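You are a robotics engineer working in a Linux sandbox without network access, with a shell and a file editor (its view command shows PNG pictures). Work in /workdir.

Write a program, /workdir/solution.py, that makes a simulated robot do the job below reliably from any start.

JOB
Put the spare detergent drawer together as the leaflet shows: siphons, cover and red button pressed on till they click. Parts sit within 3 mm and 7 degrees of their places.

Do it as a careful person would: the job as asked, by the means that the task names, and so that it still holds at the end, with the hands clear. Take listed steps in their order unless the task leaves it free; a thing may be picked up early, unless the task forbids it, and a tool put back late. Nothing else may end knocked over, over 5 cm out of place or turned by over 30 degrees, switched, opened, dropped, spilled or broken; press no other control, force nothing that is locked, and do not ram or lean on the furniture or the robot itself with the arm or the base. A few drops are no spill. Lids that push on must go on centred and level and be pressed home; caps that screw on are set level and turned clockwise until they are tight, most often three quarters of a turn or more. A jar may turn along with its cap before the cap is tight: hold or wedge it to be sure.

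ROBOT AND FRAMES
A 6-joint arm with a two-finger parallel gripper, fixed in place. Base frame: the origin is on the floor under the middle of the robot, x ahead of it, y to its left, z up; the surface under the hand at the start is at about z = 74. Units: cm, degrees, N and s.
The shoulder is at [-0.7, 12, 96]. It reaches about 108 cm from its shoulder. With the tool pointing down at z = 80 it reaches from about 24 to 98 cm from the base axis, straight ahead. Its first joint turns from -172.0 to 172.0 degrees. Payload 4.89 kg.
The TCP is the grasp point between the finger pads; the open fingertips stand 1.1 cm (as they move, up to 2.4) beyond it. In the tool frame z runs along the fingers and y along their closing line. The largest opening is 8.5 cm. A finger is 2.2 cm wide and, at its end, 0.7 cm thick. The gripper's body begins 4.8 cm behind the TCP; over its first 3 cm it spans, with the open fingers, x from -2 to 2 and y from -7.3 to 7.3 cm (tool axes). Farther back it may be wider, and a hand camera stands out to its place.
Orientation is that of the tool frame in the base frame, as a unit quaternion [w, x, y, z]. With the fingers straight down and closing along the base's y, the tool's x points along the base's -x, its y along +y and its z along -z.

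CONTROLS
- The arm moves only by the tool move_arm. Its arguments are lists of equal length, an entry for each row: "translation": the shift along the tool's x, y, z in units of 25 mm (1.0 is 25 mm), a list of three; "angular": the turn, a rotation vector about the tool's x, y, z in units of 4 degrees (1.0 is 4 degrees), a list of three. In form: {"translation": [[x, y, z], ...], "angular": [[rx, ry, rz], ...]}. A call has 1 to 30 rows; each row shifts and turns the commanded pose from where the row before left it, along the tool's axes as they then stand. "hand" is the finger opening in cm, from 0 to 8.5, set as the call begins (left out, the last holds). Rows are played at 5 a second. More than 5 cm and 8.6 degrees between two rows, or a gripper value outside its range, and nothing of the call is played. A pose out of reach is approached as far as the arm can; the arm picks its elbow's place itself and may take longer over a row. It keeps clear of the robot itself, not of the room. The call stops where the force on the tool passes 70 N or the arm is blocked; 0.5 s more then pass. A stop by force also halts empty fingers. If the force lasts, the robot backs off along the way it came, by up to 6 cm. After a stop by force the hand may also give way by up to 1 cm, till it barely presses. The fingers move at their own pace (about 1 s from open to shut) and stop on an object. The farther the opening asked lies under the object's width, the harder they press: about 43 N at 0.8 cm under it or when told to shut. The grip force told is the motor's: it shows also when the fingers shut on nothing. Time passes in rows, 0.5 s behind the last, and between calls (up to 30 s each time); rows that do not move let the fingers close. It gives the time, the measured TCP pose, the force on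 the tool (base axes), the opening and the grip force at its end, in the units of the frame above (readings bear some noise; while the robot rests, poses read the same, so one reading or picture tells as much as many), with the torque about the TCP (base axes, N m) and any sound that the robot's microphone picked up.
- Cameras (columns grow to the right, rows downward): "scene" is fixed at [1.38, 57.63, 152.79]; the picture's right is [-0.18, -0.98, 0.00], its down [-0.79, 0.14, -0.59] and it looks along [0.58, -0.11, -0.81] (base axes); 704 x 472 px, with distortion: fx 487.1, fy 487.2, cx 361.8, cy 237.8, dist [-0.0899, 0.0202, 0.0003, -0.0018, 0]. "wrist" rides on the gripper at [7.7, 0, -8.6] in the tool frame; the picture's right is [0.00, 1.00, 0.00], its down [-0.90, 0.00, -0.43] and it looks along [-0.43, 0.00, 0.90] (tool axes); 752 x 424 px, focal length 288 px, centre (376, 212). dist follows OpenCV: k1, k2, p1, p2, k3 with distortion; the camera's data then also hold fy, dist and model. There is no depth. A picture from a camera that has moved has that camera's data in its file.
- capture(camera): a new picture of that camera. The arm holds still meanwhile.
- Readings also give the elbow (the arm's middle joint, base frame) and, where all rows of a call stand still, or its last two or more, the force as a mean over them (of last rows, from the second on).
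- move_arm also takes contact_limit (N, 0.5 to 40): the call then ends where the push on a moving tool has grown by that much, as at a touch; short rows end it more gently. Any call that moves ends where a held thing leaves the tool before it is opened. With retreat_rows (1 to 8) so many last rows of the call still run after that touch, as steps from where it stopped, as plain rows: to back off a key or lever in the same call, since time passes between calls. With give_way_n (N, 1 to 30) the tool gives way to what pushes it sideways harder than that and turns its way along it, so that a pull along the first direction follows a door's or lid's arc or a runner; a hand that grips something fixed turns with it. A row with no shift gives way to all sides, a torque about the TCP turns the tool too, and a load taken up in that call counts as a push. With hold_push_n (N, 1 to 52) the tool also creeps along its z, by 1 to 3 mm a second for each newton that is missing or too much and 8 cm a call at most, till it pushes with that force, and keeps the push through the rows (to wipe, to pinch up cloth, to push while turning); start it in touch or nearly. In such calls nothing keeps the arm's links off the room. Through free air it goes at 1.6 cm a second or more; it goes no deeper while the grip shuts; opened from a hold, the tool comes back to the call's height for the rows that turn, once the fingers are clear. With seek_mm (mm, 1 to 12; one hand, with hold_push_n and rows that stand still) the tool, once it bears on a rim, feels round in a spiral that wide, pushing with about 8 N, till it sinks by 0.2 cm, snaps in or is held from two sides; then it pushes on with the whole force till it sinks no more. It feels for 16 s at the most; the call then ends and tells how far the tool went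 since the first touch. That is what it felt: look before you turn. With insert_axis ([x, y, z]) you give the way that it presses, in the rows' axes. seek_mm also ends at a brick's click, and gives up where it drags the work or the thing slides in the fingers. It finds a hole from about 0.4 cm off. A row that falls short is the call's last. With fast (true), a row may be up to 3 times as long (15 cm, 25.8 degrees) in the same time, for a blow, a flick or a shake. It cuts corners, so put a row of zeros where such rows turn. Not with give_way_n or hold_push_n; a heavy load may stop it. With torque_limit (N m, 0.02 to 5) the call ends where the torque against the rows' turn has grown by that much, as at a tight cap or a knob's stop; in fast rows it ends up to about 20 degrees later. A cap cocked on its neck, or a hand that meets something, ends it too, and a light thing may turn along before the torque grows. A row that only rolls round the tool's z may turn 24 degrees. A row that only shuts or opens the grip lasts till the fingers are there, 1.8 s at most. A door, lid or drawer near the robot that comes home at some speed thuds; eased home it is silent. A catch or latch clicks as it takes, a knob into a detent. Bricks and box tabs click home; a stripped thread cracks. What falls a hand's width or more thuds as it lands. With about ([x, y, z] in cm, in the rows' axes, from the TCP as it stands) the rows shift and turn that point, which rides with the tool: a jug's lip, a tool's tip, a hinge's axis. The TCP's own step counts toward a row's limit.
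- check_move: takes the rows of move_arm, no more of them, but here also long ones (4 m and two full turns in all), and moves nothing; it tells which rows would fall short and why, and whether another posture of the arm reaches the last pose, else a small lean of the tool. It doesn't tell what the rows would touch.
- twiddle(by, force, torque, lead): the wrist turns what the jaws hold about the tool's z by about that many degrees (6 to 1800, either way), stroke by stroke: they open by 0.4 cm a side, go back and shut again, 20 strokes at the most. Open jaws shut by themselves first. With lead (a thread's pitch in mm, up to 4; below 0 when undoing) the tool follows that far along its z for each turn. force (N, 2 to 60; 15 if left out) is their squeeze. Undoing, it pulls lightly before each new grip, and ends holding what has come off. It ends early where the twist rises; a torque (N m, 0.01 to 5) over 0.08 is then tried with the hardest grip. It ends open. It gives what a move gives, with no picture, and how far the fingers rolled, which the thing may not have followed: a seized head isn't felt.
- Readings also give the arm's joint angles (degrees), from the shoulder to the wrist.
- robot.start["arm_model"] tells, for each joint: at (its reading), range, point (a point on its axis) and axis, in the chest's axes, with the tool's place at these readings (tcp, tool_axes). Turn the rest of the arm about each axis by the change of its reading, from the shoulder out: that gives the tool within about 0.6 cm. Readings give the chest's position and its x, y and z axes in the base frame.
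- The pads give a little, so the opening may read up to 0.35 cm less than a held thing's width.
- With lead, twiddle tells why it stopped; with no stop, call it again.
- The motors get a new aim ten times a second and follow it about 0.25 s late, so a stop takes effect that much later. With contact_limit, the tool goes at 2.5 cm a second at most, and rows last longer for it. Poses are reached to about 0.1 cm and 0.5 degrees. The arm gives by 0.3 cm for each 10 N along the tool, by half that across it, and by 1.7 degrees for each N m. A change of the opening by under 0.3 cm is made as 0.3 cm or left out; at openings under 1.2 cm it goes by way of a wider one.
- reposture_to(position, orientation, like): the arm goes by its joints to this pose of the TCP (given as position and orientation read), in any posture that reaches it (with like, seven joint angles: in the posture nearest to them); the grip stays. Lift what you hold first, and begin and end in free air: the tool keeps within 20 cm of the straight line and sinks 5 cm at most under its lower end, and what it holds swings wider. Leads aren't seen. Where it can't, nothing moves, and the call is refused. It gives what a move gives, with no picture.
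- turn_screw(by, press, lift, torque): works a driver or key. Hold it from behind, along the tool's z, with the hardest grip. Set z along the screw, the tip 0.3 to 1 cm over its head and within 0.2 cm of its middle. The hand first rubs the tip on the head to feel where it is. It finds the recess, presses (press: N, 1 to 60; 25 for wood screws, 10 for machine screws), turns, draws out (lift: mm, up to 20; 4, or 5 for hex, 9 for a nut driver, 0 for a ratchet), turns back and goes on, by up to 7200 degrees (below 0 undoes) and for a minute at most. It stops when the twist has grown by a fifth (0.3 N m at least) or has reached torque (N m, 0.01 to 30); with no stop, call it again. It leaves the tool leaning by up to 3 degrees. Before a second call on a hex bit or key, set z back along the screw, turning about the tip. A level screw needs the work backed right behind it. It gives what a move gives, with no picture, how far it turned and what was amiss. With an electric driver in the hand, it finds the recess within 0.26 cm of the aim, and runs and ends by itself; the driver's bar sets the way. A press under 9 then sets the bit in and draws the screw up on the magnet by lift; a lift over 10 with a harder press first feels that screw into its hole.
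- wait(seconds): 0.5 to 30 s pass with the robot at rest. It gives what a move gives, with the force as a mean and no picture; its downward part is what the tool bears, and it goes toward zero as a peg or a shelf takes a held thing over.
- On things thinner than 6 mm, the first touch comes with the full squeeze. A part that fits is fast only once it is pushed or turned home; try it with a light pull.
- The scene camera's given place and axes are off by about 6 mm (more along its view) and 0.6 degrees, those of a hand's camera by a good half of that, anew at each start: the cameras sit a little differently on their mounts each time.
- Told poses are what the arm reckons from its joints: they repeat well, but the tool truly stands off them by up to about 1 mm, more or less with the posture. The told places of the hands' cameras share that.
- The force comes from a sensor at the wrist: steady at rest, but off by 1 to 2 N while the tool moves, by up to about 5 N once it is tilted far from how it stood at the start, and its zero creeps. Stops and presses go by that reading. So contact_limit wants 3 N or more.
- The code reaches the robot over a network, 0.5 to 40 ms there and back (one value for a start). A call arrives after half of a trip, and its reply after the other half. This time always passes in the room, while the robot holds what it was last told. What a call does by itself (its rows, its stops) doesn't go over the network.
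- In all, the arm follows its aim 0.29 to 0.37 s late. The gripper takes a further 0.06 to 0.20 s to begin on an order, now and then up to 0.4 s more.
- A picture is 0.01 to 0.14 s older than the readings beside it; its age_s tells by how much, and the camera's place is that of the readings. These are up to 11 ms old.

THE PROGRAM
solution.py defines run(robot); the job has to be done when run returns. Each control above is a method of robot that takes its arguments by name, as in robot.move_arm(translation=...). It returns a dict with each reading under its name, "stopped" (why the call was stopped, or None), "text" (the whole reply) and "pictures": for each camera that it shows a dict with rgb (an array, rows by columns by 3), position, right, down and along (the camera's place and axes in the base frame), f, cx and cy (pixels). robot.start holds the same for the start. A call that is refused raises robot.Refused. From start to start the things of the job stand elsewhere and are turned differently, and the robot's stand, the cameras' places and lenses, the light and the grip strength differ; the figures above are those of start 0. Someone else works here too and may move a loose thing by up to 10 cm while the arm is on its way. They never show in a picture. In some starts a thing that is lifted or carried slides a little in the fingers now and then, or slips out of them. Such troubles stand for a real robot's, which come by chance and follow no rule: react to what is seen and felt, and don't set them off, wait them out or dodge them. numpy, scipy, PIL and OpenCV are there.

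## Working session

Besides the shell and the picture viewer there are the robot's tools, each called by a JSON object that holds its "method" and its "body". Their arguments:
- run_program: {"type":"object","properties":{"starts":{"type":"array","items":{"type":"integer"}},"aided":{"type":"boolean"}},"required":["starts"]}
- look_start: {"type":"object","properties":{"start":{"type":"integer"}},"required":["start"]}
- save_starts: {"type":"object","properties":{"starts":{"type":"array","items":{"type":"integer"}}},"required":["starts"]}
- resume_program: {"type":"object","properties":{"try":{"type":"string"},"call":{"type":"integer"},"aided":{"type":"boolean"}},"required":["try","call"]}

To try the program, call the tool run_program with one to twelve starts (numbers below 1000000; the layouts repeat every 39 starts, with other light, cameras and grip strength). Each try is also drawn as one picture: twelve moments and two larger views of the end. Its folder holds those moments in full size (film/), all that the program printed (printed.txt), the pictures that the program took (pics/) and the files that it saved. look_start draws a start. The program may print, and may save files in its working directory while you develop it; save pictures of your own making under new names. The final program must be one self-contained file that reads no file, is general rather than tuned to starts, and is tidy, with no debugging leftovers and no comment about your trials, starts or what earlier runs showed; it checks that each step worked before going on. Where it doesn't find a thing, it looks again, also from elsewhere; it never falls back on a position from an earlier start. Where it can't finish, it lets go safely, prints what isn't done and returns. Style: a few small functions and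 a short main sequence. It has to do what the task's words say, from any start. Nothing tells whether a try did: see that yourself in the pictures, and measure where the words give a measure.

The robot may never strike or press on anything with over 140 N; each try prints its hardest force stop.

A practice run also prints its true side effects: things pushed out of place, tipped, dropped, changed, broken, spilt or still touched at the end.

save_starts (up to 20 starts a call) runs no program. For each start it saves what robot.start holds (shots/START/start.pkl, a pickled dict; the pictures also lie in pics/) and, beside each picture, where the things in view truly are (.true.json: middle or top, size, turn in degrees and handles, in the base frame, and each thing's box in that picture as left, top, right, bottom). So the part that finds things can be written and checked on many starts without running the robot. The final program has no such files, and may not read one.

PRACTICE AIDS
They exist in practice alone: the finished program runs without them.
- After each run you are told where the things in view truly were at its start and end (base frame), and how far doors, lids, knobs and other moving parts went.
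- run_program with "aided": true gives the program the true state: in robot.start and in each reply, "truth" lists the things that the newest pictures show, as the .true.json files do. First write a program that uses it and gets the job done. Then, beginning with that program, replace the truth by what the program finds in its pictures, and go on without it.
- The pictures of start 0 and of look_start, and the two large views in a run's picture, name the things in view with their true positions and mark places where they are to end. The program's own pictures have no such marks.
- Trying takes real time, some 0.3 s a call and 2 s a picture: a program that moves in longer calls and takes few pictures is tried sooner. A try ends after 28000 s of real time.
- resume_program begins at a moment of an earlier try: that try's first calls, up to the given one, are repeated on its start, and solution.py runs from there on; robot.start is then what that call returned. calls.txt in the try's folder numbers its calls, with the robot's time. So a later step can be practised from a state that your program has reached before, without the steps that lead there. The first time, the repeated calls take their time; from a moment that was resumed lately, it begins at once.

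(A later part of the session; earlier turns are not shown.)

View /workdir/tmp/a.png

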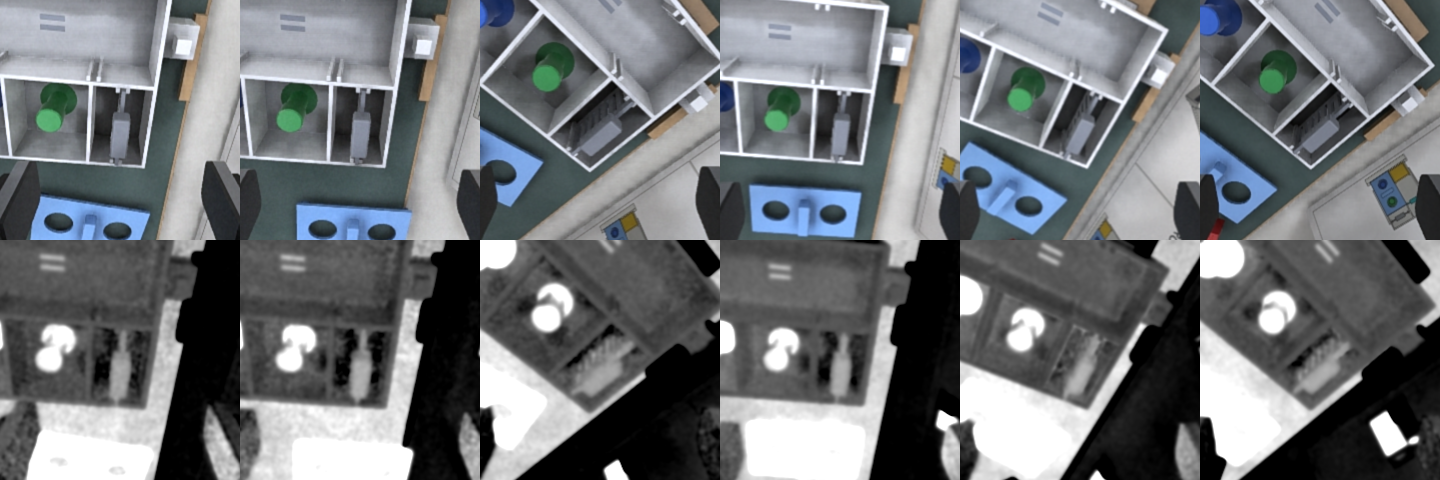

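```bash
cd /workdir && ls && wc -l src/*.py && cat src/20_view.py src/26_find.py
```

```text
__pycache__
build.py
dev.py
e1.py
e2.py
e3.py
e4.py
ed.py
ex.py
geofit.py
inject.py
lg.sh
lib.py
main_x.py
mont.py
ov.py
pics
runs
shots
sm.py
solution.py
src
start0
t1.py
t10.py
t11.py
t12.py
t13.py
t14.py
t15.py
t16.py
t17.py
t18.py
t19.py
t2.py
t20.py
t21.py
t22.py
t23.py
t24.py
t25.py
t26.py
t27.py
t3.py
t4.py
t5.py
t6.py
t7.py
t8.py
t9.py
tmp
tr.py
x1.py
x2.py
x3.py
  194 src/10_geom.py
   86 src/15_models.py
  106 src/20_view.py
  182 src/22_fit.py
  124 src/24_parts.py
  190 src/26_find.py
  148 src/30_arm.py
  180 src/40_plan.py
  160 src/50_work.py
  238 src/60_skills.py
   16 src/90_main.py
 1624 total
# ---------------------------------------------------------------- pictures

# Ranges of hue (degrees), saturation and value, once the table top is made neutral.
TONES = {
    "red": ((-20, 14), (0.4, 2), (0.1, 2)),
    "yellow": ((39, 66), (0.5, 2), (0.08, 2)),
    "green": ((95, 150), (0.36, 2), (0.14, 2)),
    "teal": ((168, 198), (0.42, 2), (0.16, 2)),
    "pale blue": ((203, 226), (0.27, 0.62), (0.28, 2)),
    "blue": ((217, 248), (0.57, 2), (0.14, 2)),
    "mat": ((125, 205), (0.08, 0.4), (0.1, 0.45)),
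    "pale": (None, (-1, 0.2), (0.42, 2)),
    "plastic": ((200, 285), (0.055, 0.38), (0.12, 2)),
}


class View:
    """An undistorted, white-balanced picture with the pose of its camera."""

    def __init__(self, picture, gain=None):
        rgb = np.asarray(picture["rgb"])
        self.f, self.centre = picture["f"], np.array([picture["cx"], picture["cy"]]) - 0.5
        if picture.get("dist") is not None:
            lens = np.array([[self.f, 0, self.centre[0]], [0, self.f, self.centre[1]], [0, 0, 1]])
            rgb = cv2.undistort(rgb, lens, np.asarray(picture["dist"], float))
        self.gain = white_gain(rgb) if gain is None else gain
        self.rgb = cv2.GaussianBlur((rgb * self.gain).astype(np.float32), (0, 0), 0.6)
        axes = np.stack([picture[k] for k in ("right", "down", "along")], 1)
        self.pose = self.told = frame(Rotation.from_matrix(axes).as_matrix(), picture["position"])
        self.clear = np.ones(rgb.shape[:2], np.uint8)
        self.tool, self.fingers, self.tones = None, None, {}

    def ride(self, mount, fault, gap):
        """Note that the camera rides on the hand, by a fault off its told mount."""
        self.tool, self.pose = self.told @ inv(mount), self.told @ fault
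        self.fingers = Shape(finger_boxes(gap), step=50)
        for box in finger_boxes(gap) + [PALM]:
            self.fill(self.clear, apply(self.tool, corners(box, 0.08)), 0)
        return self

    def fill(self, mask, points, value):
        outline = cv2.convexHull(np.round(8 * np.clip(self.project(points), -3e3, 3e3)).astype(np.int32))
        cv2.fillConvexPoly(mask, outline, value, shift=3)

    def silhouette(self, shape, pose):
        mask = np.zeros_like(self.clear)
        for hull in shape.hulls:
            self.fill(mask, apply(pose, hull), 1)
        return mask

    def pixels(self, local):
        return self.centre + self.f * local[..., :2] / np.maximum(local[..., 2:], 0.5)

    def project(self, points):
        return self.pixels(apply(inv(self.pose), points))

    def on_plane(self, pixel, z):
        ray = self.pose[:3, :3] @ np.r_[(np.asarray(pixel) - self.centre) / self.f, 1]
        return self.pose[:3, 3] + ray * (z - self.pose[2, 3]) / min(ray[2], -1e-3)

    def inside(self, pixels, margin=4):
        return ((pixels >= margin) & (pixels < np.array(self.clear.shape[::-1]) - margin)).all(-1)

    def tone(self, name):
        """How much each pixel looks like a colour, from 0 to 1."""
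        if name not in self.tones:
            smooth = cv2.GaussianBlur(self.rgb, (0, 0), 1.0 if name == "plastic" else 0.3)
            hue, saturation, value = cv2.split(cv2.cvtColor(smooth, cv2.COLOR_RGB2HSV))
            hues, saturations, values = TONES[name]
            like = within(saturation, saturations, 0.03) * within(value, values, 0.06)
            if hues:
                like *= within((hue - hues[0] + 30) % 360 + hues[0] - 30, hues, 6)
            self.tones[name] = like.astype(np.float32)
        return self.tones[name]

    def plan(self, image, points):
        """An image of this view looked up at points in space; zero where they are out of sight."""
        pixels = self.project(points)
        seen = self.inside(pixels, 1) & (sample(self.clear, pixels) > 0)
        values = sample(image, pixels)
        return values * (seen if values.ndim == seen.ndim else seen[..., None])


def within(values, limits, softness):
    return np.clip(0.5 + np.minimum(values - limits[0], limits[1] - values) / softness, 0, 1)


def white_gain(rgb):
    """Gains that turn the pale table top, the commonest bright colour, into a light neutral grey."""
    flat = cv2.blur(rgb.astype(np.float32), (7, 7))[::4, ::4].reshape(-1, 3) + 1
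    flat = flat[flat.min(1) >= 0.7 * np.percentile(flat.min(1), 90)]
    tint = np.log(flat[:, ::2] / flat[:, 1:2])
    trials = tint[::max(1, len(tint) // 100)]
    alike = np.linalg.norm(tint - trials[:, None], axis=2) < 0.02
    return 0.68 / np.median(flat[alike[alike.sum(1).argmax()]], axis=0)


def sample(image, pixels):
    pixels = pixels.astype(np.float32)
    return cv2.remap(image, pixels[..., 0], pixels[..., 1], cv2.INTER_LINEAR, borderMode=cv2.BORDER_REPLICATE)


def grid(centre, half_x, half_y, step):
    """Points of a level grid about a pose's origin, in that pose's x and y."""
    xs, ys = np.meshgrid(np.arange(-half_x, half_x + 1e-6, step), np.arange(-half_y, half_y + 1e-6, step))
    return apply(centre, np.stack([xs, ys, 0 * xs], -1))
# ---------------------------------------------------------------- finding parts

class Bench:
    """Where the tub and the parts are believed to be."""

    def __init__(self, tub):
        self.tub, self.poses = tub, {}

    def solids(self, but=None):
        return [(TUB, self.tub), (RACKS, self.tub)] + [
            (part.shape, pose) for part, pose in self.poses.items() if part is not but]

    @property
    def safe_height(self):
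        """The height that clears whatever may stand on the board."""
        tops = [apply(pose, part.shape.corners)[:, 2].max() for part, pose in self.poses.items()]
        return max(tops + [self.tub[2, 3] + PANEL.high[2]]) + 1.2

    def ground(self, points, margin=0.0):
        """The height of the board, taken wider by a margin, or else of the table under points."""
        local = apply(inv(self.tub), points)[..., :2]
        on_board = ((local > BOARD.low[:2] - margin) & (local < BOARD.high[:2] + margin)).all(-1)
        return self.tub[2, 3] - BOARD_THICKNESS * ~on_board

    def set_down(self, shape, attitude, place):
        """The pose in an attitude that has its middle over a place and stands on the ground there."""
        pose = frame(attitude[:3, :3], place - attitude[:3, :3] @ shape.middle)
        return shift(z=self.ground(place) - apply(pose, shape.corners)[:, 2].min()) @ pose

    def telling(self, view, part):
        """The pixels in which the part's tone can stand for nothing else."""
        mask = view.clear.copy()
        if part.tone in ("plastic", "green", "blue"):
            alike = [(TUB, self.tub)] if part.tone == "plastic" else [(PIPE_MARKS, self.tub)]
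            alike += [(p.shape, pose) for p, pose in self.poses.items() if p is not part and part.tone == "plastic"]
            for shape, pose in alike:
                mask &= 1 - cv2.dilate(view.silhouette(shape, pose), np.ones((7, 7), np.uint8))
        return mask.astype(np.float32)

    def sightings(self, part, views):
        """Places in front of the leaflet at which the pictures show the part's tone, best first."""
        points = grid(self.tub @ shift(0, -10, 0.5), 52, 26.5, 0.5)
        masks = [self.telling(view, part) for view in views]
        seen = sum(view.plan(mask, points) for view, mask in zip(views, masks))
        found = sum(view.plan(view.tone(part.tone) * mask, points) for view, mask in zip(views, masks))
        score = cv2.GaussianBlur((found / (seen + 0.3)).astype(np.float32), (0, 0), 0.8 * part.radius)
        places, least = [], max(0.06, 0.3 * score.max())
        while len(places) < 3 and score.max() > least:
            places.append(points[np.unravel_index(score.argmax(), score.shape)])
            score[np.linalg.norm(points - places[-1], axis=2) < part.radius + 2] = 0
        return places

    def headroom(self, shape, pose):
        """How far a posed shape floats over the ground; below zero it is sunk into it."""
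        points = apply(pose, shape.skin)
        return np.min(points[:, 2] - self.ground(points, -0.25))

    def sights(self, part, views, place):
        sights = [Sight(view, view.tone(part.tone), self.telling(view, part), place, 1.3 * part.radius + 2,
                        self.solids(but=part)) for view in views]
        return [sight for sight in sights if sight.area * sight.step ** 2 > 0.1 * part.radius ** 2]

    def rate(self, part, guess, sights):
        """Fit the part from a guess. Returns its pose and how well that is borne out, from 0 to about 1."""
        views = [sight.view for sight in sights]
        pose, share = fit(part, guess, views, level(0.25, 0.25, 4, 3), self.solids(but=part), search=8)
        room = self.headroom(part.shape, pose)
        return pose, np.sqrt(share * overlap(part, pose, sights)) - 0.15 * np.clip(abs(room - 0.05) - 0.15, 0, 0.6)

    def locate(self, part, views, place, hints=(), anyhow=False):
        """The part's best pose near a place, and its merit. hints are poses worth a try."""
        sights = self.sights(part, views, place)
        if not sights:
            return None, 0.0
        guesses = [align(part, self.set_down(part.shape, attitude, place), sights, self)
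                   for attitude in part.attitudes(anyhow)]
        distinct = []
        for guess in sorted(guesses, key=lambda pose: -overlap(part, pose, sights))[:30]:
            fresh = all(apart(guess @ twin, other)[1] > 40 for other in distinct for twin in part.twins)
            if fresh and len(distinct) < (8 if anyhow else 2 * len(part.rests)):
                distinct.append(guess)
        tried = [self.rate(part, polish(part, guess, sights), sights) for guess in distinct]
        tried += [self.rate(part, hint, sights) for hint in hints]
        views = [sight.view for sight in sights]
        return max(tried, key=lambda t: t[1] + part.marks(t[0], views) - 0.04 * (t[0][2, 2] < -0.7))

    def shown(self, part, views):
        """Whether the pictures show the part where it is believed to be."""
        sights = self.sights(part, views, apply(self.poses[part], part.shape.middle))
        return bool(sights) and overlap(part, self.poses[part], sights) > 0.45

    def levelled(self, part, pose, views):
        """The pose made exact where the part plainly lies flat; a round part is rolled to its plain attitude."""
        about = shift(*part.shape.middle)
        if part.shape is SIPHON and 30 < tilt(pose) < 150:
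            pose = pose @ turn(Z, -np.degrees(np.arctan2(pose[2, 0], pose[2, 1])))
        lean = np.cross(part.rest_of(pose)[2, :3], pose[2, :3])
        if np.linalg.norm(lean) * part.radius < 0.12:
            pose = pose @ about @ from_twist(np.r_[0, 0, 0, lean]) @ inv(about)
            pose = fit(part, pose, views, level(0.2, 0.2, 2, 0.02), self.solids(but=part), reaches=(2, 1.5))[0]
        return pose

    def search(self, part, views, around=None):
        """The part's best pose in the pictures, or only close around a place, and how well they bear it out."""
        found = [self.locate(part, views, place) for place in self.sightings(part, views)
                 if around is None or np.linalg.norm(place - around) < 12 + part.radius]
        return max(found, key=lambda f: f[1], default=(None, 0.0))

    def seat(self, part, like):
        """The part's place in the tub, turned the way that is nearest to a pose."""
        return min((self.tub @ part.seat @ twin for twin in part.twins), key=lambda seat: apart(seat, like)[1])

    def holds(self, part, pose):
        """Whether a part at a pose is in its seat, or has at least entered it."""
        seat = self.seat(part, pose)
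        x, y, z = apply(inv(seat) @ pose, part.shape.middle) - part.shape.middle
        return np.hypot(x, y) < 0.3 and z < part.engaged and apart(seat, pose)[1] < 6


class Sight:
    """A small picture of one tone round a place, as a camera aimed at that place would take it."""

    def __init__(self, view, tone, mask, place, radius, screens):
        self.view, self.eye, self.step = view, view.pose[:3, 3], radius / 40
        along = unit(place - self.eye)
        right = unit(np.cross(view.pose[:3, 1], along))
        self.axes, self.range = np.c_[right, np.cross(along, right), along], np.linalg.norm(place - self.eye)
        points = grid(frame(self.axes, place), radius, radius, self.step)
        self.open = view.plan(mask, points) > 0.99
        self.tone = (view.plan(tone, points) * self.open).astype(np.float32)
        self.area = self.tone.sum()
        for shape, pose in screens:
            blank = self.open & (self.tone < 0.3)
            if self.area and blank.any() and shape.near(apply(inv(pose), place), radius + 8):
                nearer = points[blank] - 0.25 * radius * unit(points[blank] - self.eye)
                self.open[blank] = ~shape.hides(apply(inv(pose), nearer), apply(inv(pose), self.eye))

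    def draw(self, shape, pose, tops_only=False):
        mask = np.zeros(self.open.shape, np.uint8)
        for hull in shape.hulls:
            points = apply(pose, hull)
            if tops_only:
                up = np.abs(pose[2, :3]).argmax()
                points = points[(hull[:, up] - hull[:, up].mean()) * pose[2, up] > 0]
            local = (points - self.eye) @ self.axes
            pixels = 8 * (40 + local[:, :2] / local[:, 2:] * self.range / self.step)
            cv2.fillConvexPoly(mask, cv2.convexHull(np.round(pixels).astype(np.int32)), 1, shift=3)
        return mask * self.open


def centroid(mask):
    moments = cv2.moments(mask.astype(np.float32))
    return np.array([moments["m10"], moments["m01"]]) / moments["m00"] if moments["m00"] > 1 else np.full(2, 40.0)


def align(part, pose, sights, bench, rounds=3):
    """Shift a pose, near the ground, until its silhouettes are centred on the tone in all sights."""
    rows = np.vstack([sight.axes[:, :2].T for sight in sights] + [0.3 * Z])
    for _ in range(rounds):
        offsets = [s.step * (centroid(s.tone) - centroid(s.draw(part.shape, pose, part.tops_only))) for s in sights]
        drop = bench.set_down(part.shape, pose, apply(pose, part.shape.middle))[2, 3] - pose[2, 3]
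        pose = shift(*np.linalg.lstsq(rows, np.r_[np.ravel(offsets), 0.3 * drop], rcond=None)[0]) @ pose
    return pose


def polish(part, pose, sights):
    """Turn and shift a pose in small steps for as long as the overlap grows."""
    best = overlap(part, pose, sights)
    for size in (1, 1, 0.5, 0.25):
        across = max(pose[:3, :3].T, key=lambda axis: abs(axis @ pose[:3, 0]) - abs(axis[2]))
        steps = [turn(axis, 7 * size) for axis in (Z, across, np.cross(Z, across))]
        for step in steps + [shift(*(0.4 * size * axis)) for axis in (X, Y, Z)]:
            for move in (step, inv(step)):
                about = shift(*apply(pose, part.shape.middle))
                moved = about @ move @ inv(about) @ pose
                score = overlap(part, moved, sights)
                if score > best + 0.004:
                    pose, best = moved, score
    return pose


def overlap(part, pose, sights):
    """How well a posed part's silhouettes and its tone cover each other, from 0 to 1."""
    both = either = 0.0
    for sight in sights:
        whole = sight.draw(part.shape, pose)
        toned = sight.draw(part.shape, pose, True) if part.tops_only else whole
        both += (toned * sight.tone).sum()
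        either += toned.sum() + sight.area - (whole * sight.tone).sum() + 1
    return both / either
```

```bash
cd /workdir && cat src/10_geom.py src/15_models.py src/22_fit.py src/24_parts.py
```

```text
import functools
import itertools
import re
from collections import namedtuple

import cv2
import numpy as np
from scipy.optimize import least_squares
from scipy.spatial.transform import Rotation

X, Y, Z = np.eye(3)


# ---------------------------------------------------------------- geometry

def unit(v):
    v = np.asarray(v, float)
    return v / np.maximum(np.linalg.norm(v, axis=-1, keepdims=True), 1e-12)


def frame(rot=np.eye(3), pos=(0, 0, 0)):
    out = np.eye(4)
    out[:3, :3], out[:3, 3] = rot, pos
    return out


def shift(x=0.0, y=0.0, z=0.0):
    return frame(pos=(x, y, z))


def turn(axis, degrees):
    return frame(Rotation.from_rotvec(unit(axis) * np.radians(degrees)).as_matrix())


def inv(pose):
    return frame(pose[:3, :3].T, -pose[:3, :3].T @ pose[:3, 3])


def apply(pose, points):
    return np.asarray(points, float) @ pose[:3, :3].T + pose[:3, 3]


def rotvec(pose):
    return Rotation.from_matrix(pose[:3, :3]).as_rotvec()


def from_twist(twist):
    return frame(Rotation.from_rotvec(twist[3:]).as_matrix(), twist[:3])


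def to_twist(pose):
    return np.r_[pose[:3, 3], rotvec(pose)]


def adjoint(pose):
    """The matrix that takes a twist from a pose's own frame to the frame that the pose is given in."""
    rot = pose[:3, :3]
    return np.block([[rot, np.cross(np.eye(3), pose[:3, 3]) @ rot], [0 * rot, rot]])


def apart(a, b):
    """Distance in cm and angle in degrees between two poses."""
    twist = to_twist(inv(a) @ b)
    return np.linalg.norm(twist[:3]), np.degrees(np.linalg.norm(twist[3:]))


def tilt(pose):
    """The angle in degrees between a pose's z axis and straight up."""
    return np.degrees(np.arccos(np.clip(pose[2, 2], -1, 1)))


def spread(cm, degrees):
    """Standard deviations of a twist."""
    return np.r_[np.broadcast_to(cm, 3), np.radians(np.broadcast_to(degrees, 3))]


class Shape:
    """A rigid body of boxes (x0, x1, y0, y1, z0, z1[, fillet]) and upright rods
    (x, y, radius, z0, z1), with bores (x, y, radius, z) and printed patches (flat boxes)."""

    def __init__(self, boxes=(), rods=(), bores=(), patches=(), step=0.25):
        self.boxes = np.array([b[:6] for b in boxes], float).reshape(-1, 3, 2)
        self.rods = np.array(rods, float).reshape(-1, 5)
        self.hulls = [np.array(list(itertools.product(*b))) for b in self.boxes]
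        self.hulls += [np.vstack([ring(x, y, r, z, 16) for z in ends]) for x, y, r, *ends in self.rods]
        self.corners = np.vstack(self.hulls)
        self.low, self.high = self.corners.min(0), self.corners.max(0)
        self.middle = (self.low + self.high) / 2
        rows = [e for b in boxes for e in box_edges(b, step) if self.is_ridge(*e)]
        for x, y, r, z0, z1 in self.rods:
            rims = rim_edges(x, y, r, z0, 1, -1, step) + rim_edges(x, y, r, z1, 1, 1, step)
            rows += [e for e in rims if self.is_ridge(*e)]
            rows += [((x, y, z), side * Z, 0 * Z, 0 * Z, r)
                     for side in (-1, 1) for z in np.arange(z0 + step / 2, z1, step)]
        for x, y, r, z in bores:
            rows += rim_edges(x, y, r, z, -1, 1, step)
        for patch in patches:
            rows += patch_edges(patch, step)
        self.at, self.along, self.face_a, self.face_b, self.fillet = map(np.array, zip(*rows))
        self.skin = self.at + self.fillet[:, None] * (self.face_a + self.face_b)

    def is_ridge(self, at, along, a, b, fillet):
        corner = at + fillet * (a + b)
        return (self.distance(corner + 0.02 * np.array([a + b, a - b, b - a])) > 0).all()

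    def near(self, points, margin):
        """Which points lie within a margin of the body's bounding box."""
        return ((points > self.low - margin) & (points < self.high + margin)).all(-1)

    def distance(self, points):
        """Signed distance of points from the body."""
        out = np.full(len(points), np.inf)
        for box in self.boxes:
            d = np.maximum(box[:, 0] - points, points - box[:, 1])
            out = np.minimum(out, np.linalg.norm(np.maximum(d, 0), axis=1) + np.minimum(d.max(1), 0))
        for x, y, r, z0, z1 in self.rods:
            d = np.c_[np.hypot(points[:, 0] - x, points[:, 1] - y) - r,
                      np.maximum(z0 - points[:, 2], points[:, 2] - z1)]
            out = np.minimum(out, np.linalg.norm(np.maximum(d, 0), axis=1) + np.minimum(d.max(1), 0))
        return out

    def hides(self, points, eye, grow=0.0):
        """Which points the body hides from the eye."""
        ray = points - eye
        ray = np.where(np.abs(ray) < 1e-9, 1e-9, ray)
        hidden = np.zeros(len(points), bool)
        for box in self.boxes:
            a, b = (box[:, 0] - grow - eye) / ray, (box[:, 1] + grow - eye) / ray
            near, far = np.minimum(a, b).max(1), np.maximum(a, b).min(1)
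            hidden |= (near < far) & (near < 1) & (far > 0)
        for x, y, r, z0, z1 in self.rods:
            off, flat = eye[:2] - (x, y), ray[:, :2]
            square = (flat ** 2).sum(1)
            mid = -(flat @ off) / square
            half = mid ** 2 - (off @ off - (r + grow) ** 2) / square
            half = np.sqrt(np.maximum(half, 0))
            a, b = (z0 - grow - eye[2]) / ray[:, 2], (z1 + grow - eye[2]) / ray[:, 2]
            near, far = np.maximum(mid - half, np.minimum(a, b)), np.minimum(mid + half, np.maximum(a, b))
            hidden |= (near < far) & (near < 1) & (far > 0)
        return hidden

    def edges(self, eye):
        """The edge points that the eye sees: place, direction, outward normal, whether
        the edge is an outline, and the sample's number."""
        to_eye = unit(eye - self.at)
        see_a, see_b = (self.face_a * to_eye).sum(1) > 0, (self.face_b * to_eye).sum(1) > 0
        mean = self.face_a + self.face_b
        round_side = ~mean.any(1)
        side = unit(np.cross(self.along, to_eye))
        side[(side * mean).sum(1) < 0] *= -1
        outline = (see_a != see_b) | round_side
        points = self.at + self.fillet[:, None] * np.where(outline[:, None], side, unit(mean))
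        lifted = self.at + self.fillet[:, None] * np.where(round_side[:, None], side, mean)
        lifted += 0.02 * np.where(round_side[:, None], side, mean)
        keep = np.flatnonzero(see_a | see_b | round_side)
        keep = keep[~self.hides(lifted[keep], eye)]
        return points[keep], self.along[keep], side[keep], outline[keep], keep


def ring(x, y, radius, z, count):
    angle = np.arange(count) * 2 * np.pi / count
    return np.c_[x + radius * np.cos(angle), y + radius * np.sin(angle), np.full(count, z)]


def marks(low, high, step):
    count = max(1, int((high - low) / step))
    return low + (np.arange(count) + 0.5) * (high - low) / count


def box_edges(box, step):
    span, fillet = np.reshape(box[:6], (3, 2)), box[6] if len(box) > 6 else 0.0
    axes = np.eye(3)
    for k, i, j in itertools.product(range(3), (0, 1), (0, 1)):
        m, n = (k + 1) % 3, (k + 2) % 3
        a, b = axes[m] * (2 * i - 1), axes[n] * (2 * j - 1)
        corner = axes[m] * span[m, i] + axes[n] * span[n, j] - fillet * (a + b)
        for s in marks(span[k, 0] + fillet, span[k, 1] - fillet, step):
            yield corner + s * axes[k], axes[k], a, b, fillet


def rim_edges(x, y, radius, z, outward, up, step):
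    spokes = ring(0, 0, 1, 0, max(12, int(2 * np.pi * radius / step)))
    return [((x, y, z) + radius * s, np.cross(Z, s), outward * s, up * Z, 0.0) for s in spokes]


def patch_edges(patch, step):
    span, normal = np.reshape(patch[:6], (3, 2)), np.asarray(patch[6], float)
    rows = []
    for k, m in itertools.permutations(np.flatnonzero(normal == 0)):
        for end, s in itertools.product(span[m], marks(*span[k], step)):
            at = span[:, 0].copy()
            at[k], at[m] = s, end
            rows.append((at, np.eye(3)[k], normal, normal, 0.0))
    return rows
# ---------------------------------------------------------------- models (cm)
# The tub's frame: x to its right, y to its back, z up from the board.

def mirrored(*boxes):
    """Each box together with its mirror image across x = 0."""
    return [b for box in boxes for b in (box, (-box[1], -box[0]) + box[2:])]


def open_box(half_x, half_y, height, wall, fillet=0.0):
    return mirrored((half_x - wall, half_x, -half_y, half_y, 0, height, fillet)) + [
        (-half_x, half_x, -half_y, wall - half_y, 0, height, fillet),
        (-half_x, half_x, half_y - wall, half_y, 0, height, fillet),
        (-half_x, half_x, -half_y, half_y, 0, 0.25)]


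TABLE_Z = 74.0
BOARD_THICKNESS = 1.1
RIM = 4.6
PIPES = {"green siphon": (3.035, 0.81), "blue siphon": (3.035, -5.31)}
TUB_WALLS = open_box(6.62, 8.53, RIM, 0.29) + [
    (-7.22, 7.22, -8.53, -8.24, 0, RIM), (-0.54, -0.245, -8.53, 8.53, 0, RIM),
    (-0.3, 6.4, 3.71, 4.01, 0, RIM), (-0.3, 6.4, -2.41, -2.11, 0, RIM),
    (-4.61, -2.21, 8.5, 11.02, 0, 2.99), (-3.89, -2.925, 9.35, 10.32, 2.99, 4.39)]
TUB_RIBS = [xs + ys + (0, RIM - 0.01) for xs in ((-6.4, -5.94), (-0.925, -0.5))
            for ys in ((4.215, 4.505), (3.52, 3.81), (-3.46, -3.17))]
TUB_RIBS += [xs + ys + (0, RIM - 0.01) for xs in ((-0.3, 0.15), (5.94, 6.4))
             for ys in ((6.32, 6.615), (5.63, 5.925))]
TUB = Shape(TUB_WALLS + TUB_RIBS, [xy + (0.5, 0.25, 3.1) for xy in PIPES.values()], step=0.35)
PIPE_MARKS = Shape(rods=[xy + (1.6, 0.2, 0.3) for xy in PIPES.values()], step=5)
BOARD = Shape([(-31, 31, -14.75, 12.25, -BOARD_THICKNESS, 0)], step=5)
RACKS = Shape([(-25.2, -15.2, -8.5, -7.9, 0, 1.2), (-25.2, -15.2, -11.1, -10.5, 0, 1.2),
               (-26.1, -22.9, 5.05, 5.67, 0, 1.1), (-26.1, -22.9, 6.05, 6.65, 0, 1.1),
               (23.4, 26.6, -8.5, -7.9, 0, 1.1), (23.4, 26.6, -7.5, -6.9, 0, 1.1),
               (-4.5, 2.5, 11.1, 12, 0, 1.2)] + mirrored((6.6, 8.2, -7, 7, 0, 1.2)), step=5)
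GRILLE_RACK = (25.0, -7.7, 3.0)
LEAFLET, LEAFLET_PLACE = Shape([(-30, 25, 0, 20, 0, 32)], step=50), shift(0, 14.5, -BOARD_THICKNESS) @ turn(X, -31)

SIPHON = Shape(rods=[(0, 0, 0.81, 0, 2.39), (0, 0, 1.01, 2.39, 3.88)], step=0.12)
TAB = (-1.6, 1.6, -0.61, 0.61, 4.6, 5.9, 0.15)
GRILLE = Shape([(-3.2, 3.2, -0.15, 0.15, 0, 4.6), TAB], step=0.2)
GATE = Shape([(-2.81, 2.81, -0.13, 0.13, 0, 4.6), TAB], step=0.2)
COVER = Shape([(-3.56, 3.56, -6.17, 6.17, 0.78, 1.0), (-2.19, 2.19, -0.6, 0.6, 1.0, 2.48, 0.12),
               (-3.2, 3.2, -5.9, 5.9, 0, 0.78)], bores=[(0, y, 1.55, 1.0) for y in (-3.3, 3.3)])
BUTTON = Shape([(-1, 1, -1, 1, 0, 2.4, 0.08)], step=0.1)
LEDGE = (-6.3, -1.0, 0, 0.37, 4.55, 4.87)
PANEL = Shape([(-7.8, 7.8, -1.6, 0, 0, 6.6, 0.2), LEDGE]
              + mirrored((7.3, 7.8, 0, 0.84, 1.4, 4.8), (6.7, 7.3, 0.47, 0.84, 1.4, 4.8)),
              patches=[(-4.07, 4.07, -1.6, -1.6, 1.0, 3.1, -Y), (-7.45, 7.45, -1.6, -1.6, 3.8, 6.06, -Y)])
INSERT = Shape(open_box(2.8, 2.3, 5.78, 0.28), step=0.2)

# The hand, in the tool's frame.
WIDE_OPEN = 8.5
PALM = (-2.2, 2.2, -4, 4, -9, -4.6)
DOWN = frame(np.diag([-1.0, 1, -1]))


def fingertip(gap):
    """How far the fingertips stand beyond the TCP at an opening."""
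    return np.sqrt(5.75 ** 2 - (gap / 2 - 0.57) ** 2) - 3.33


def finger_boxes(gap):
    inner, tip = gap / 2, fingertip(gap)
    boxes = [(-1.1, 1.1, inner, inner + 0.75, tip - 1.0, tip),
             (-1.1, 1.1, inner, inner + 1.1, tip - 2.2, tip - 1.0),
             (-1.1, 1.1, inner, inner + 1.5, tip - 3.8, tip - 2.2),
             (-1.5, 1.5, inner + 0.1, inner + 3.1, tip - 5.8, tip - 3.8),
             (-2.0, 2.0, 0.6 * inner, max(inner + 3.1, 6.4), -9.0, tip - 5.8)]
    return boxes + [b[:2] + (-b[3], -b[2]) + b[4:] for b in boxes]


def corners(box, grow=0.0):
    return np.array(list(itertools.product(*(np.reshape(box[:6], (3, 2)) + (-grow, grow)))))


@functools.cache
def hand_cloud(gap):
    """The hand as points with radii: the fingers' surfaces, the body, the camera and the wrist."""
    points = []
    for box, step in zip(finger_boxes(gap), itertools.cycle((0.38, 0.56, 0.76, 1.0, 1.4))):
        spans = np.reshape(box, (3, 2))
        full = np.array(list(itertools.product(*(np.linspace(a, b, int((b - a) / step) + 2) for a, b in spans))))
        skin = full[np.isclose(full[:, :, None], spans).any((1, 2))]
        points.append(np.c_[skin, np.full(len(skin), 0.3 * (step - 0.38))])
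    balls = [(0, 0, -7, 2.5), (0, 0, -11, 4.6), (0, 0, -15, 4.6), (0, 0, -19, 5), (0, 0, -24, 6), (4, 0, -10, 2.8)]
    return np.vstack(points + [balls, [(7.7, y, -9.9, 3.3) for y in (-1, 1)]])
# ---------------------------------------------------------------- fitting models to edges

class Body:
    """A shape with its looks: the tone within its outline, and its typical edge contrast."""

    def __init__(self, shape, filling=None, contrast=0.05, bright_top=False):
        self.shape, self.filling, self.contrast, self.bright_top = shape, filling, contrast, bright_top


class Trace:
    """The strength of a picture's edges across each visible edge of a posed body."""

    def __init__(self, view, body, pose, reach, screens=()):
        local = inv(view.pose) @ pose
        points, along, outward, outline, numbers = body.shape.edges(inv(local)[:3, 3])
        seen = apply(local, points)
        pixels = view.pixels(seen)
        tangent = view.pixels(apply(local, points + 0.01 * along)) - pixels
        keep = view.inside(pixels) & (seen[:, 2] > 3)
        keep &= np.linalg.norm(tangent, axis=1) * seen[:, 2] > 0.0025 * view.f
        for shape, where in list(screens) + ([(view.fingers, view.tool)] if view.fingers else []):
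            eye = apply(inv(where), view.pose[:3, 3])
            keep &= ~shape.hides(apply(inv(where) @ pose, points), eye, 0.05 * (shape is view.fingers))
        points, outward, outline, numbers, seen, pixels, tangent = (
            a[keep] for a in (points, outward, outline, numbers, seen, pixels, unit(tangent)))
        normal = tangent[:, ::-1] * (-1, 1)

        def side_of(direction):
            moved = view.pixels(apply(local, points + 0.01 * direction)) - pixels
            return np.where((moved * normal).sum(1) < 0, -1, 1)[:, None]

        normal = normal * side_of(outward)
        pull = view.f / seen[:, 2:] * np.c_[normal, -(normal * seen[:, :2]).sum(1) / seen[:, 2]]
        own = pull @ local[:3, :3]
        self.by_body = np.c_[own, np.cross(points, own)]
        self.reach, self.outline, self.contrast = reach, outline, body.contrast
        offsets = np.arange(-np.ceil(reach) - 1.5, np.ceil(reach) + 1.6, 0.5)
        self.offsets = offsets[1:-1]
        self.strength = np.zeros((len(points), len(self.offsets)))
        if not len(points):
            return
        across = pixels[:, None] + offsets[:, None] * normal[:, None]
        profile = sum(sample(view.rgb, across + k * tangent[:, None]) for k in (-1.3, 0, 1.3)) / 3
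        slope = profile[:, 2:] - profile[:, :-2]
        self.strength = np.linalg.norm(slope, axis=2)
        if body.filling:
            inner = [sample(view.tone(body.filling), across[:, 1:-1] - k * normal[:, None]) for k in (1.5, 2.5)]
            self.strength *= 0.15 + 0.85 * np.maximum(*inner)
        if body.bright_top:
            a, b = body.shape.face_a[numbers], body.shape.face_b[numbers]
            top = np.maximum(a[:, 2], b[:, 2]) > 0.7
            falling = -side_of(a + b - Z) * slope.sum(2) / np.sqrt(3)
            self.strength[top] = np.maximum(falling[top], 0)

    def saturated(self, strength):
        return strength ** 2 / (strength ** 2 + self.contrast ** 2)

    def nearest(self):
        """The offset of the likeliest edge at each sample, in pixels, and its weight."""
        s, rows = self.strength, np.arange(len(self.strength))
        peaks = (s[:, 1:-1] >= s[:, :-2]) & (s[:, 1:-1] > s[:, 2:])
        merit = peaks * np.sqrt(s[:, 1:-1]) * np.exp(-0.5 * (self.offsets[1:-1] / (0.6 * self.reach)) ** 2)
        best = merit.argmax(1) + 1
        before, peak, after = s[rows, best - 1], s[rows, best], s[rows, best + 1]
        offset = self.offsets[best] + np.clip(0.25 * (before - after) / np.minimum(before - 2 * peak + after, -1e-9),
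                                              -0.25, 0.25)
        weight = (merit.max(1) > 0) * self.saturated(peak) * np.where(self.outline, 1, 0.6)
        return offset, weight / (1 + (offset / (0.3 * self.reach)) ** 2)


def sweep(traces, jacobian):
    """The twist, in standard deviations, that lays the model's edges on the most picture edges."""
    merit = np.vstack([t.saturated(t.strength) for t in traces]).astype(np.float32)
    if len(merit) < 8:
        return np.zeros(6)
    rng = np.random.default_rng(0)
    some = rng.permutation(len(merit))[:350]
    jacobian, merit, offsets = jacobian[some], merit[some], traces[0].offsets
    rows, centres = np.arange(len(merit)), np.zeros((1, 6))
    for width, blur in ((1, 3.5), (0.4, 2.5), (0.15, 1.5)):
        smooth = cv2.GaussianBlur(merit, (0, 1), blur)
        twists = centres[rng.integers(len(centres), size=900)] + width * rng.standard_normal((900, 6))
        twists[:len(centres)] = centres
        columns = np.clip(np.round(2 * (twists @ jacobian.T - offsets[0])).astype(int), 0, len(offsets) - 1)
        score = smooth[rows, columns].mean(1) - 0.002 * (twists ** 2).sum(1)
        centres = twists[np.argsort(-score)[:12]]
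    return centres[0]


def fit(body, guess, views, sigma, screens=(), search=0, reaches=(4, 3, 2, 1.5, 1.5), pivot=None):
    """Refine a pose on the pictures. sigma is how far the guess may be off, as a twist about a pivot
    (level axes at the body's middle if none is given); search is how many pixels to look round first.
    Returns the pose and the share of the visible edges that the pictures confirm."""
    pivot = shift(*apply(guess, body.shape.middle)) if pivot is None else pivot
    hinge, pose, traces = inv(guess) @ pivot, guess, []

    def trace_all(reach):
        found = [Trace(view, body, pose, reach, screens) for view in views]
        return found, np.vstack([t.by_body for t in found]) @ adjoint(hinge) * sigma

    if search:
        pose = pose @ hinge @ from_twist(sigma * sweep(*trace_all(search))) @ inv(hinge)
    for reach in reaches:
        traces, jacobian = trace_all(reach)
        if len(jacobian) < 8:
            return pose, 0.0
        offset, weight = map(np.concatenate, zip(*(t.nearest() for t in traces)))
        weight = weight / max(1, weight.sum() / 400) / 0.8 ** 2
        strayed = to_twist(inv(pivot) @ pose @ hinge) / sigma
        step = np.linalg.solve(jacobian.T @ (jacobian * weight[:, None]) + np.eye(6),
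                               jacobian.T @ (weight * offset) - strayed)
        pose = pose @ hinge @ from_twist(sigma * step) @ inv(hinge)
    return pose, support(traces)


def support(traces):
    hits = [np.where(t.outline, 1, 0.5) * np.array([t.saturated(t.strength[:, np.abs(t.offsets) < 0.6].max(1))
                                                    * (np.abs(t.nearest()[0]) < 1), np.ones(len(t.outline))])
            for t in traces if len(t.outline)]
    found, total = np.hstack(hits).sum(1) if hits else (0, 0)
    return found / (total + 4)


def level(shift_cm, lift_cm, yaw, lean):
    """Standard deviations of a twist for a thing that stands on level ground."""
    return spread((shift_cm, shift_cm, lift_cm), (lean, lean, yaw))


TUB_BODY = Body(TUB, bright_top=True)


def rough_tub(views):
    """Where the dark work board lies among the pale table, as a pose of the tub, or None."""
    centre = views[0].on_plane(views[0].centre, TABLE_Z + BOARD_THICKNESS)
    points = grid(frame(pos=centre), 100, 100, 1.0)
    plan = sum(v.plan(v.tone("mat") - v.tone("pale"), points) for v in views).astype(np.float32)
    mats = sum(v.plan(v.tone("mat"), points) for v in views).astype(np.float32)
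    best = (0, None)
    for yaw in range(0, 180, 2):
        x, y, _ = np.abs(np.moveaxis(grid(turn(Z, -yaw), 40, 40, 1.0), -1, 0))
        board = ((x < 31) & (y < 13.5) & (x > 7)).astype(np.float32)
        border = ((x < 35) & (y < 17.5) & ((x > 31) | (y > 13.5))).astype(np.float32)
        score = cv2.matchTemplate(plan, board - 1.5 * border, cv2.TM_CCORR)
        score *= cv2.matchTemplate(mats, board, cv2.TM_CCORR) > 0.25 * board.sum()
        _, value, _, (col, row) = cv2.minMaxLoc(score)
        if value > best[0]:
            best = (value, frame(pos=points[row + 40, col + 40]) @ turn(Z, yaw))
    return best[1]


def find_tub(views):
    """The tub's pose from an overview, or None. The board's two ways round are both tried."""
    board = rough_tub(views)
    if board is None:
        return None
    tries = []
    for yaw in (0, 180):
        guess = board @ turn(Z, yaw) @ shift(y=1.25)
        tries.append(fit(TUB_BODY, guess, views, level(0.8, 0.5, 1.5, 0.3), search=14))
    pose, share = max(tries, key=lambda t: t[1])
    return pose if share > 0.25 else None


def calibrate(views, tub, fault, height_error):
    """The tub's pose, the hand camera's true place on its mount, and how many of the views agreed.
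    height_error is how far the tub's given height may be off."""
    placed = []
    for view in views:
        view.pose = view.told @ fault
        pose, share = fit(TUB_BODY, tub, [view], spread(0.5, 0.7), search=14)
        placed.append(inv(view.pose) @ pose if share > 0.3 else None)
    pairs = [(view.told, seen) for view, seen in zip(views, placed) if seen is not None]
    to_rim = shift(z=RIM)

    def misfit(x):
        where, camera = tub @ from_twist(x[:6]), from_twist(x[6:])
        errors = [to_twist(inv(where @ to_rim) @ told @ camera @ seen @ to_rim) / spread(0.03, (0.2, 0.2, 0.06))
                  for told, seen in pairs]
        return np.r_[np.ravel(errors), x[6:] / spread(0.35, 0.4), where[:2, 2] / np.radians(0.05), x[2] / height_error]

    answer = least_squares(misfit, np.r_[np.zeros(6), to_twist(fault)], loss="soft_l1", f_scale=2)
    return tub @ from_twist(answer.x[:6]), from_twist(answer.x[6:]), len(pairs)
# ---------------------------------------------------------------- the parts

UPRIGHT, INVERTED = np.eye(4), turn(X, 180)
ON_FACE, ON_BACK = turn(X, 90), turn(X, -90)
ON_ENDS = [turn(Y, 90), turn(Y, -90)]


# A place to hold a part: its middle, the closing line, the width, how far the fingertips may
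# pass the middle (best first), and a cost for using it.
Grip = namedtuple("Grip", "middle axis width depths cost")


class Part(Body):
    """A part of the drawer.

    seat is its place in the tub, entry the height over the seat at which it is clear of the tub, and
    short how far over the seat the fingers may have to let it go. period is the turn about its upright axis after
    which it is the same; rests are the ways it may lie, and from the awkward ones it takes two moves to stand it up.
    It is pushed home at the point press; marks rates a pose by the print and holes in the pictures."""

    def __init__(self, name, shape, tone, seat, entry, period, rests, grips,
                 awkward=(INVERTED,), short=0.15, press=None, clicks=False, stands=True, marks=None):
        self.tone, self.tops_only = tone, shape is PANEL
        super().__init__(shape, None if self.tops_only else tone, 0.03 if self.tops_only else 0.05)
        self.name, self.seat, self.entry, self.short, self.period = name, seat, entry, short, period
        self.rests, self.grips, self.clicks, self.stands = rests, grips, clicks, stands
        self.halfway = [rest for rest in rests if not any(rest is other for other in (UPRIGHT, *awkward))]
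        self.press = press or (0, 0, shape.high[2])
        self.marks = marks or (lambda pose, views: 0.0)
        self.radius = np.linalg.norm(shape.high - shape.middle)
        self.engaged = min(0.62 * entry, 1.8)
        self.twins = [turn(Z, yaw) for yaw in range(0, 360, period)]

    def rest_of(self, pose):
        """The way of lying that is nearest to a pose."""
        return max((rest @ twin for rest in self.rests for twin in self.twins), key=lambda r: r[2, :3] @ pose[2, :3])

    def attitudes(self, anyhow):
        """The ways the part may lie on level ground, or else anyhow."""
        askew = [turn(X, lean) @ turn(Z, roll) for lean in range(20, 180, 28) for roll in range(0, self.period, 30)]
        for rest in askew if anyhow else self.rests:
            for yaw in np.arange(0, self.period if abs(rest[2, 2]) > 0.99 else 360, 24 if anyhow else 15):
                yield turn(Z, yaw) @ rest


def face_shades(pose, views, face, half):
    """The brightness over a patch of a part's face, from each view that sees the patch squarely enough."""
    points = grid(pose @ face, *half, min(half) / 8)
    for view in views:
        facing = unit(view.pose[:3, 3] - (pose @ face)[:3, 3]) @ (pose @ face)[:3, 2]
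        shade = view.plan(view.rgb.max(2), points)
        if facing > 0.25 and shade.min() > 0:
            yield shade / shade.mean(), facing


def hole_marks(pose, views, top, half):
    """Positive where the underside shows a dark hole, negative where the top shows one."""
    score = 0.0
    for face, sign in ((INVERTED, 1), (shift(z=top), -1)):
        for shade, facing in face_shades(pose, views, face, (half, half)):
            score += sign * facing * np.clip(1 - shade[5:-5, 5:-5].mean() - 0.06, -0.06, 0.15)
    return 2 * score


def button_marks(pose, views):
    ribs = sum(np.std(np.diff(shade.mean(1))) - np.std(np.diff(shade.mean(0)))
               for shade, _ in face_shades(pose, views, shift(z=BUTTON.high[2]), (0.65, 0.65)))
    return hole_marks(pose, views, BUTTON.high[2], 0.85) + np.clip(10 * ribs, -0.1, 0.1)


def panel_marks(pose, views):
    """Positive where the black band lies along the top of the panel's front and the ledge is on its back."""
    score = 0.0
    for face, sign in ((shift(0, -1.6, 3.3) @ ON_FACE, 1), (shift(0, 0, 3.3) @ ON_FACE @ turn(Y, 180), 0)):
        for shade, facing in face_shades(pose, views, face, (6.5, 2.5)):
            band = np.clip(shade[:5].mean() - shade[-5:].mean(), -0.6, 0.6)
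            score += facing * (band - 0.2 if sign else 0.2 - abs(band))
    behind = [view for view in views if apply(inv(pose), view.pose[:3, 3])[1] > 3]
    ledge = fit(LEDGE_BODY, pose, behind, spread(0.05, 0.2), reaches=(2, 1.5))[1] - 0.25 if behind else 0
    return np.clip(score, -0.2, 0.2) + 0.4 * ledge


def siphon(colour):
    grips = [Grip((0, 0, z), turn(Z, yaw)[:3, 0], width, (0.9, 0.65, 0.45), cost)
             for yaw in range(0, 180, 15) for z, width, cost in ((3.1, 2.0, 0), (1.0, 1.6, 2))]
    grips.append(Grip((0, 0, 1.94), Z, 3.88, (0.6, 0.3, 0.0), 1))
    return Part(f"{colour} siphon", SIPHON, colour, shift(*PIPES[f"{colour} siphon"], 0.45), 2.65, 15,
                [UPRIGHT, turn(X, 86), INVERTED], grips, clicks=True)


def slide(name, shape, tone, x, y):
    (_, half), (_, thin), _ = shape.boxes[0]
    grips = [Grip((0, 0, 5.3), Y, 1.2, (0.7, 0.45), 0), Grip((0, 0, 5.3), X, 3.2, (0.7, 0.45, 0.3, 0.15), 1)]
    grips += [Grip((0, 0, z), X, 2 * half, (0.6, 0.35, 0.15), 3) for z in (3.9, 2.3, 0.7)]
    grips += [Grip((side, 0, top / 2), Z, top, (0.6, 0.35, 0.15), 3) for side, top in ((0, 5.9), (-2.8, 4.6), (2.8, 4.6))]
    grips += [Grip((side * (half - 0.6), 0, z), Y, 2 * thin, (0.7, 0.4), 3) for side in (-1, 1) for z in (3.6, 0.6)]
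    return Part(name, shape, tone, shift(x, y, 0.3), 4.3, 180, [UPRIGHT, turn(X, 84)], grips, stands=False)


LEDGE_BODY = Body(Shape([LEDGE]), contrast=0.03)
GREEN_SIPHON, BLUE_SIPHON = siphon("green"), siphon("blue")
GREY_GRILLE = slide("grey grille", GRILLE, "plastic", 3.045, 6.122)
TEAL_GATE = slide("teal gate", GATE, "teal", -3.435, 4.012)
BLUE_COVER = Part("siphon cover", COVER, "pale blue", shift(3.04, -2.255, 4.0), 0.6, 180, [UPRIGHT],
                  [Grip((0, 0, 1.9), Y, 1.2, (0.65, 0.45), 0), Grip((0, 0, 1.9), X, 4.38, (0.65, 0.45), 1)],
                  clicks=True)
RED_BUTTON = Part("red button", BUTTON, "red", shift(-3.407, 9.835, 3.0), 1.4, 180,
                  [UPRIGHT, ON_FACE, ON_ENDS[0], INVERTED],
                  [Grip((0, 0, 1.6), axis, 2.0, (0.8, 0.6, 0.4, 0.0), 0) for axis in (X, Y)]
                  + [Grip((0, 0, 1.2), Z, 2.4, (0.6, 0.3, 0.0), 1)],
                  clicks=True, marks=button_marks)
FRONT_PANEL = Part("front panel", PANEL, "plastic", shift(0, -8.62, 0.1), 4.7, 360,
                   [UPRIGHT, ON_FACE, ON_BACK, INVERTED] + ON_ENDS,
                   [Grip((x, -0.8, 5.8), Y, 1.6, (0.8, 0.5, 0.2, -0.1), abs(x) / 4) for x in (0, -3, 3)]
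                   + [Grip((x, 0.55, 3.1), X, 1.1, (0.45, 0.3, 0.2), 0.5) for x in (-7.25, 7.25)]
                   + [Grip((x, -0.8, 3.3), Z, 6.6, (0.55, 0.3), abs(x) / 4) for x in (0, -3, 3)],
                   awkward=(INVERTED, ON_BACK), press=(0, -0.8, 6.6), marks=panel_marks)
GEL_INSERT = Part("yellow insert", INSERT, "yellow", shift(-3.435, -5.85, 0.3), 4.5, 180,
                  [UPRIGHT, ON_FACE, ON_ENDS[0], INVERTED],
                  [Grip((0, 0, z), axis, width, (depth,), cost) for axis, width in ((X, 5.6), (Y, 4.6))
                   for z, depth, cost in ((5.1, 0.9, 0), (5.1, 0.5, 1.5), (2.9, 0, 1), (0.7, 0.9, 1))]
                  + [Grip((0, 0, 2.89), Z, 5.78, (0.0, -0.6), 3)],
                  short=0.75, press=(0, 2.16, 5.78))
PARTS = [GREEN_SIPHON, BLUE_SIPHON, GREY_GRILLE, BLUE_COVER, TEAL_GATE, RED_BUTTON, FRONT_PANEL, GEL_INSERT]
```

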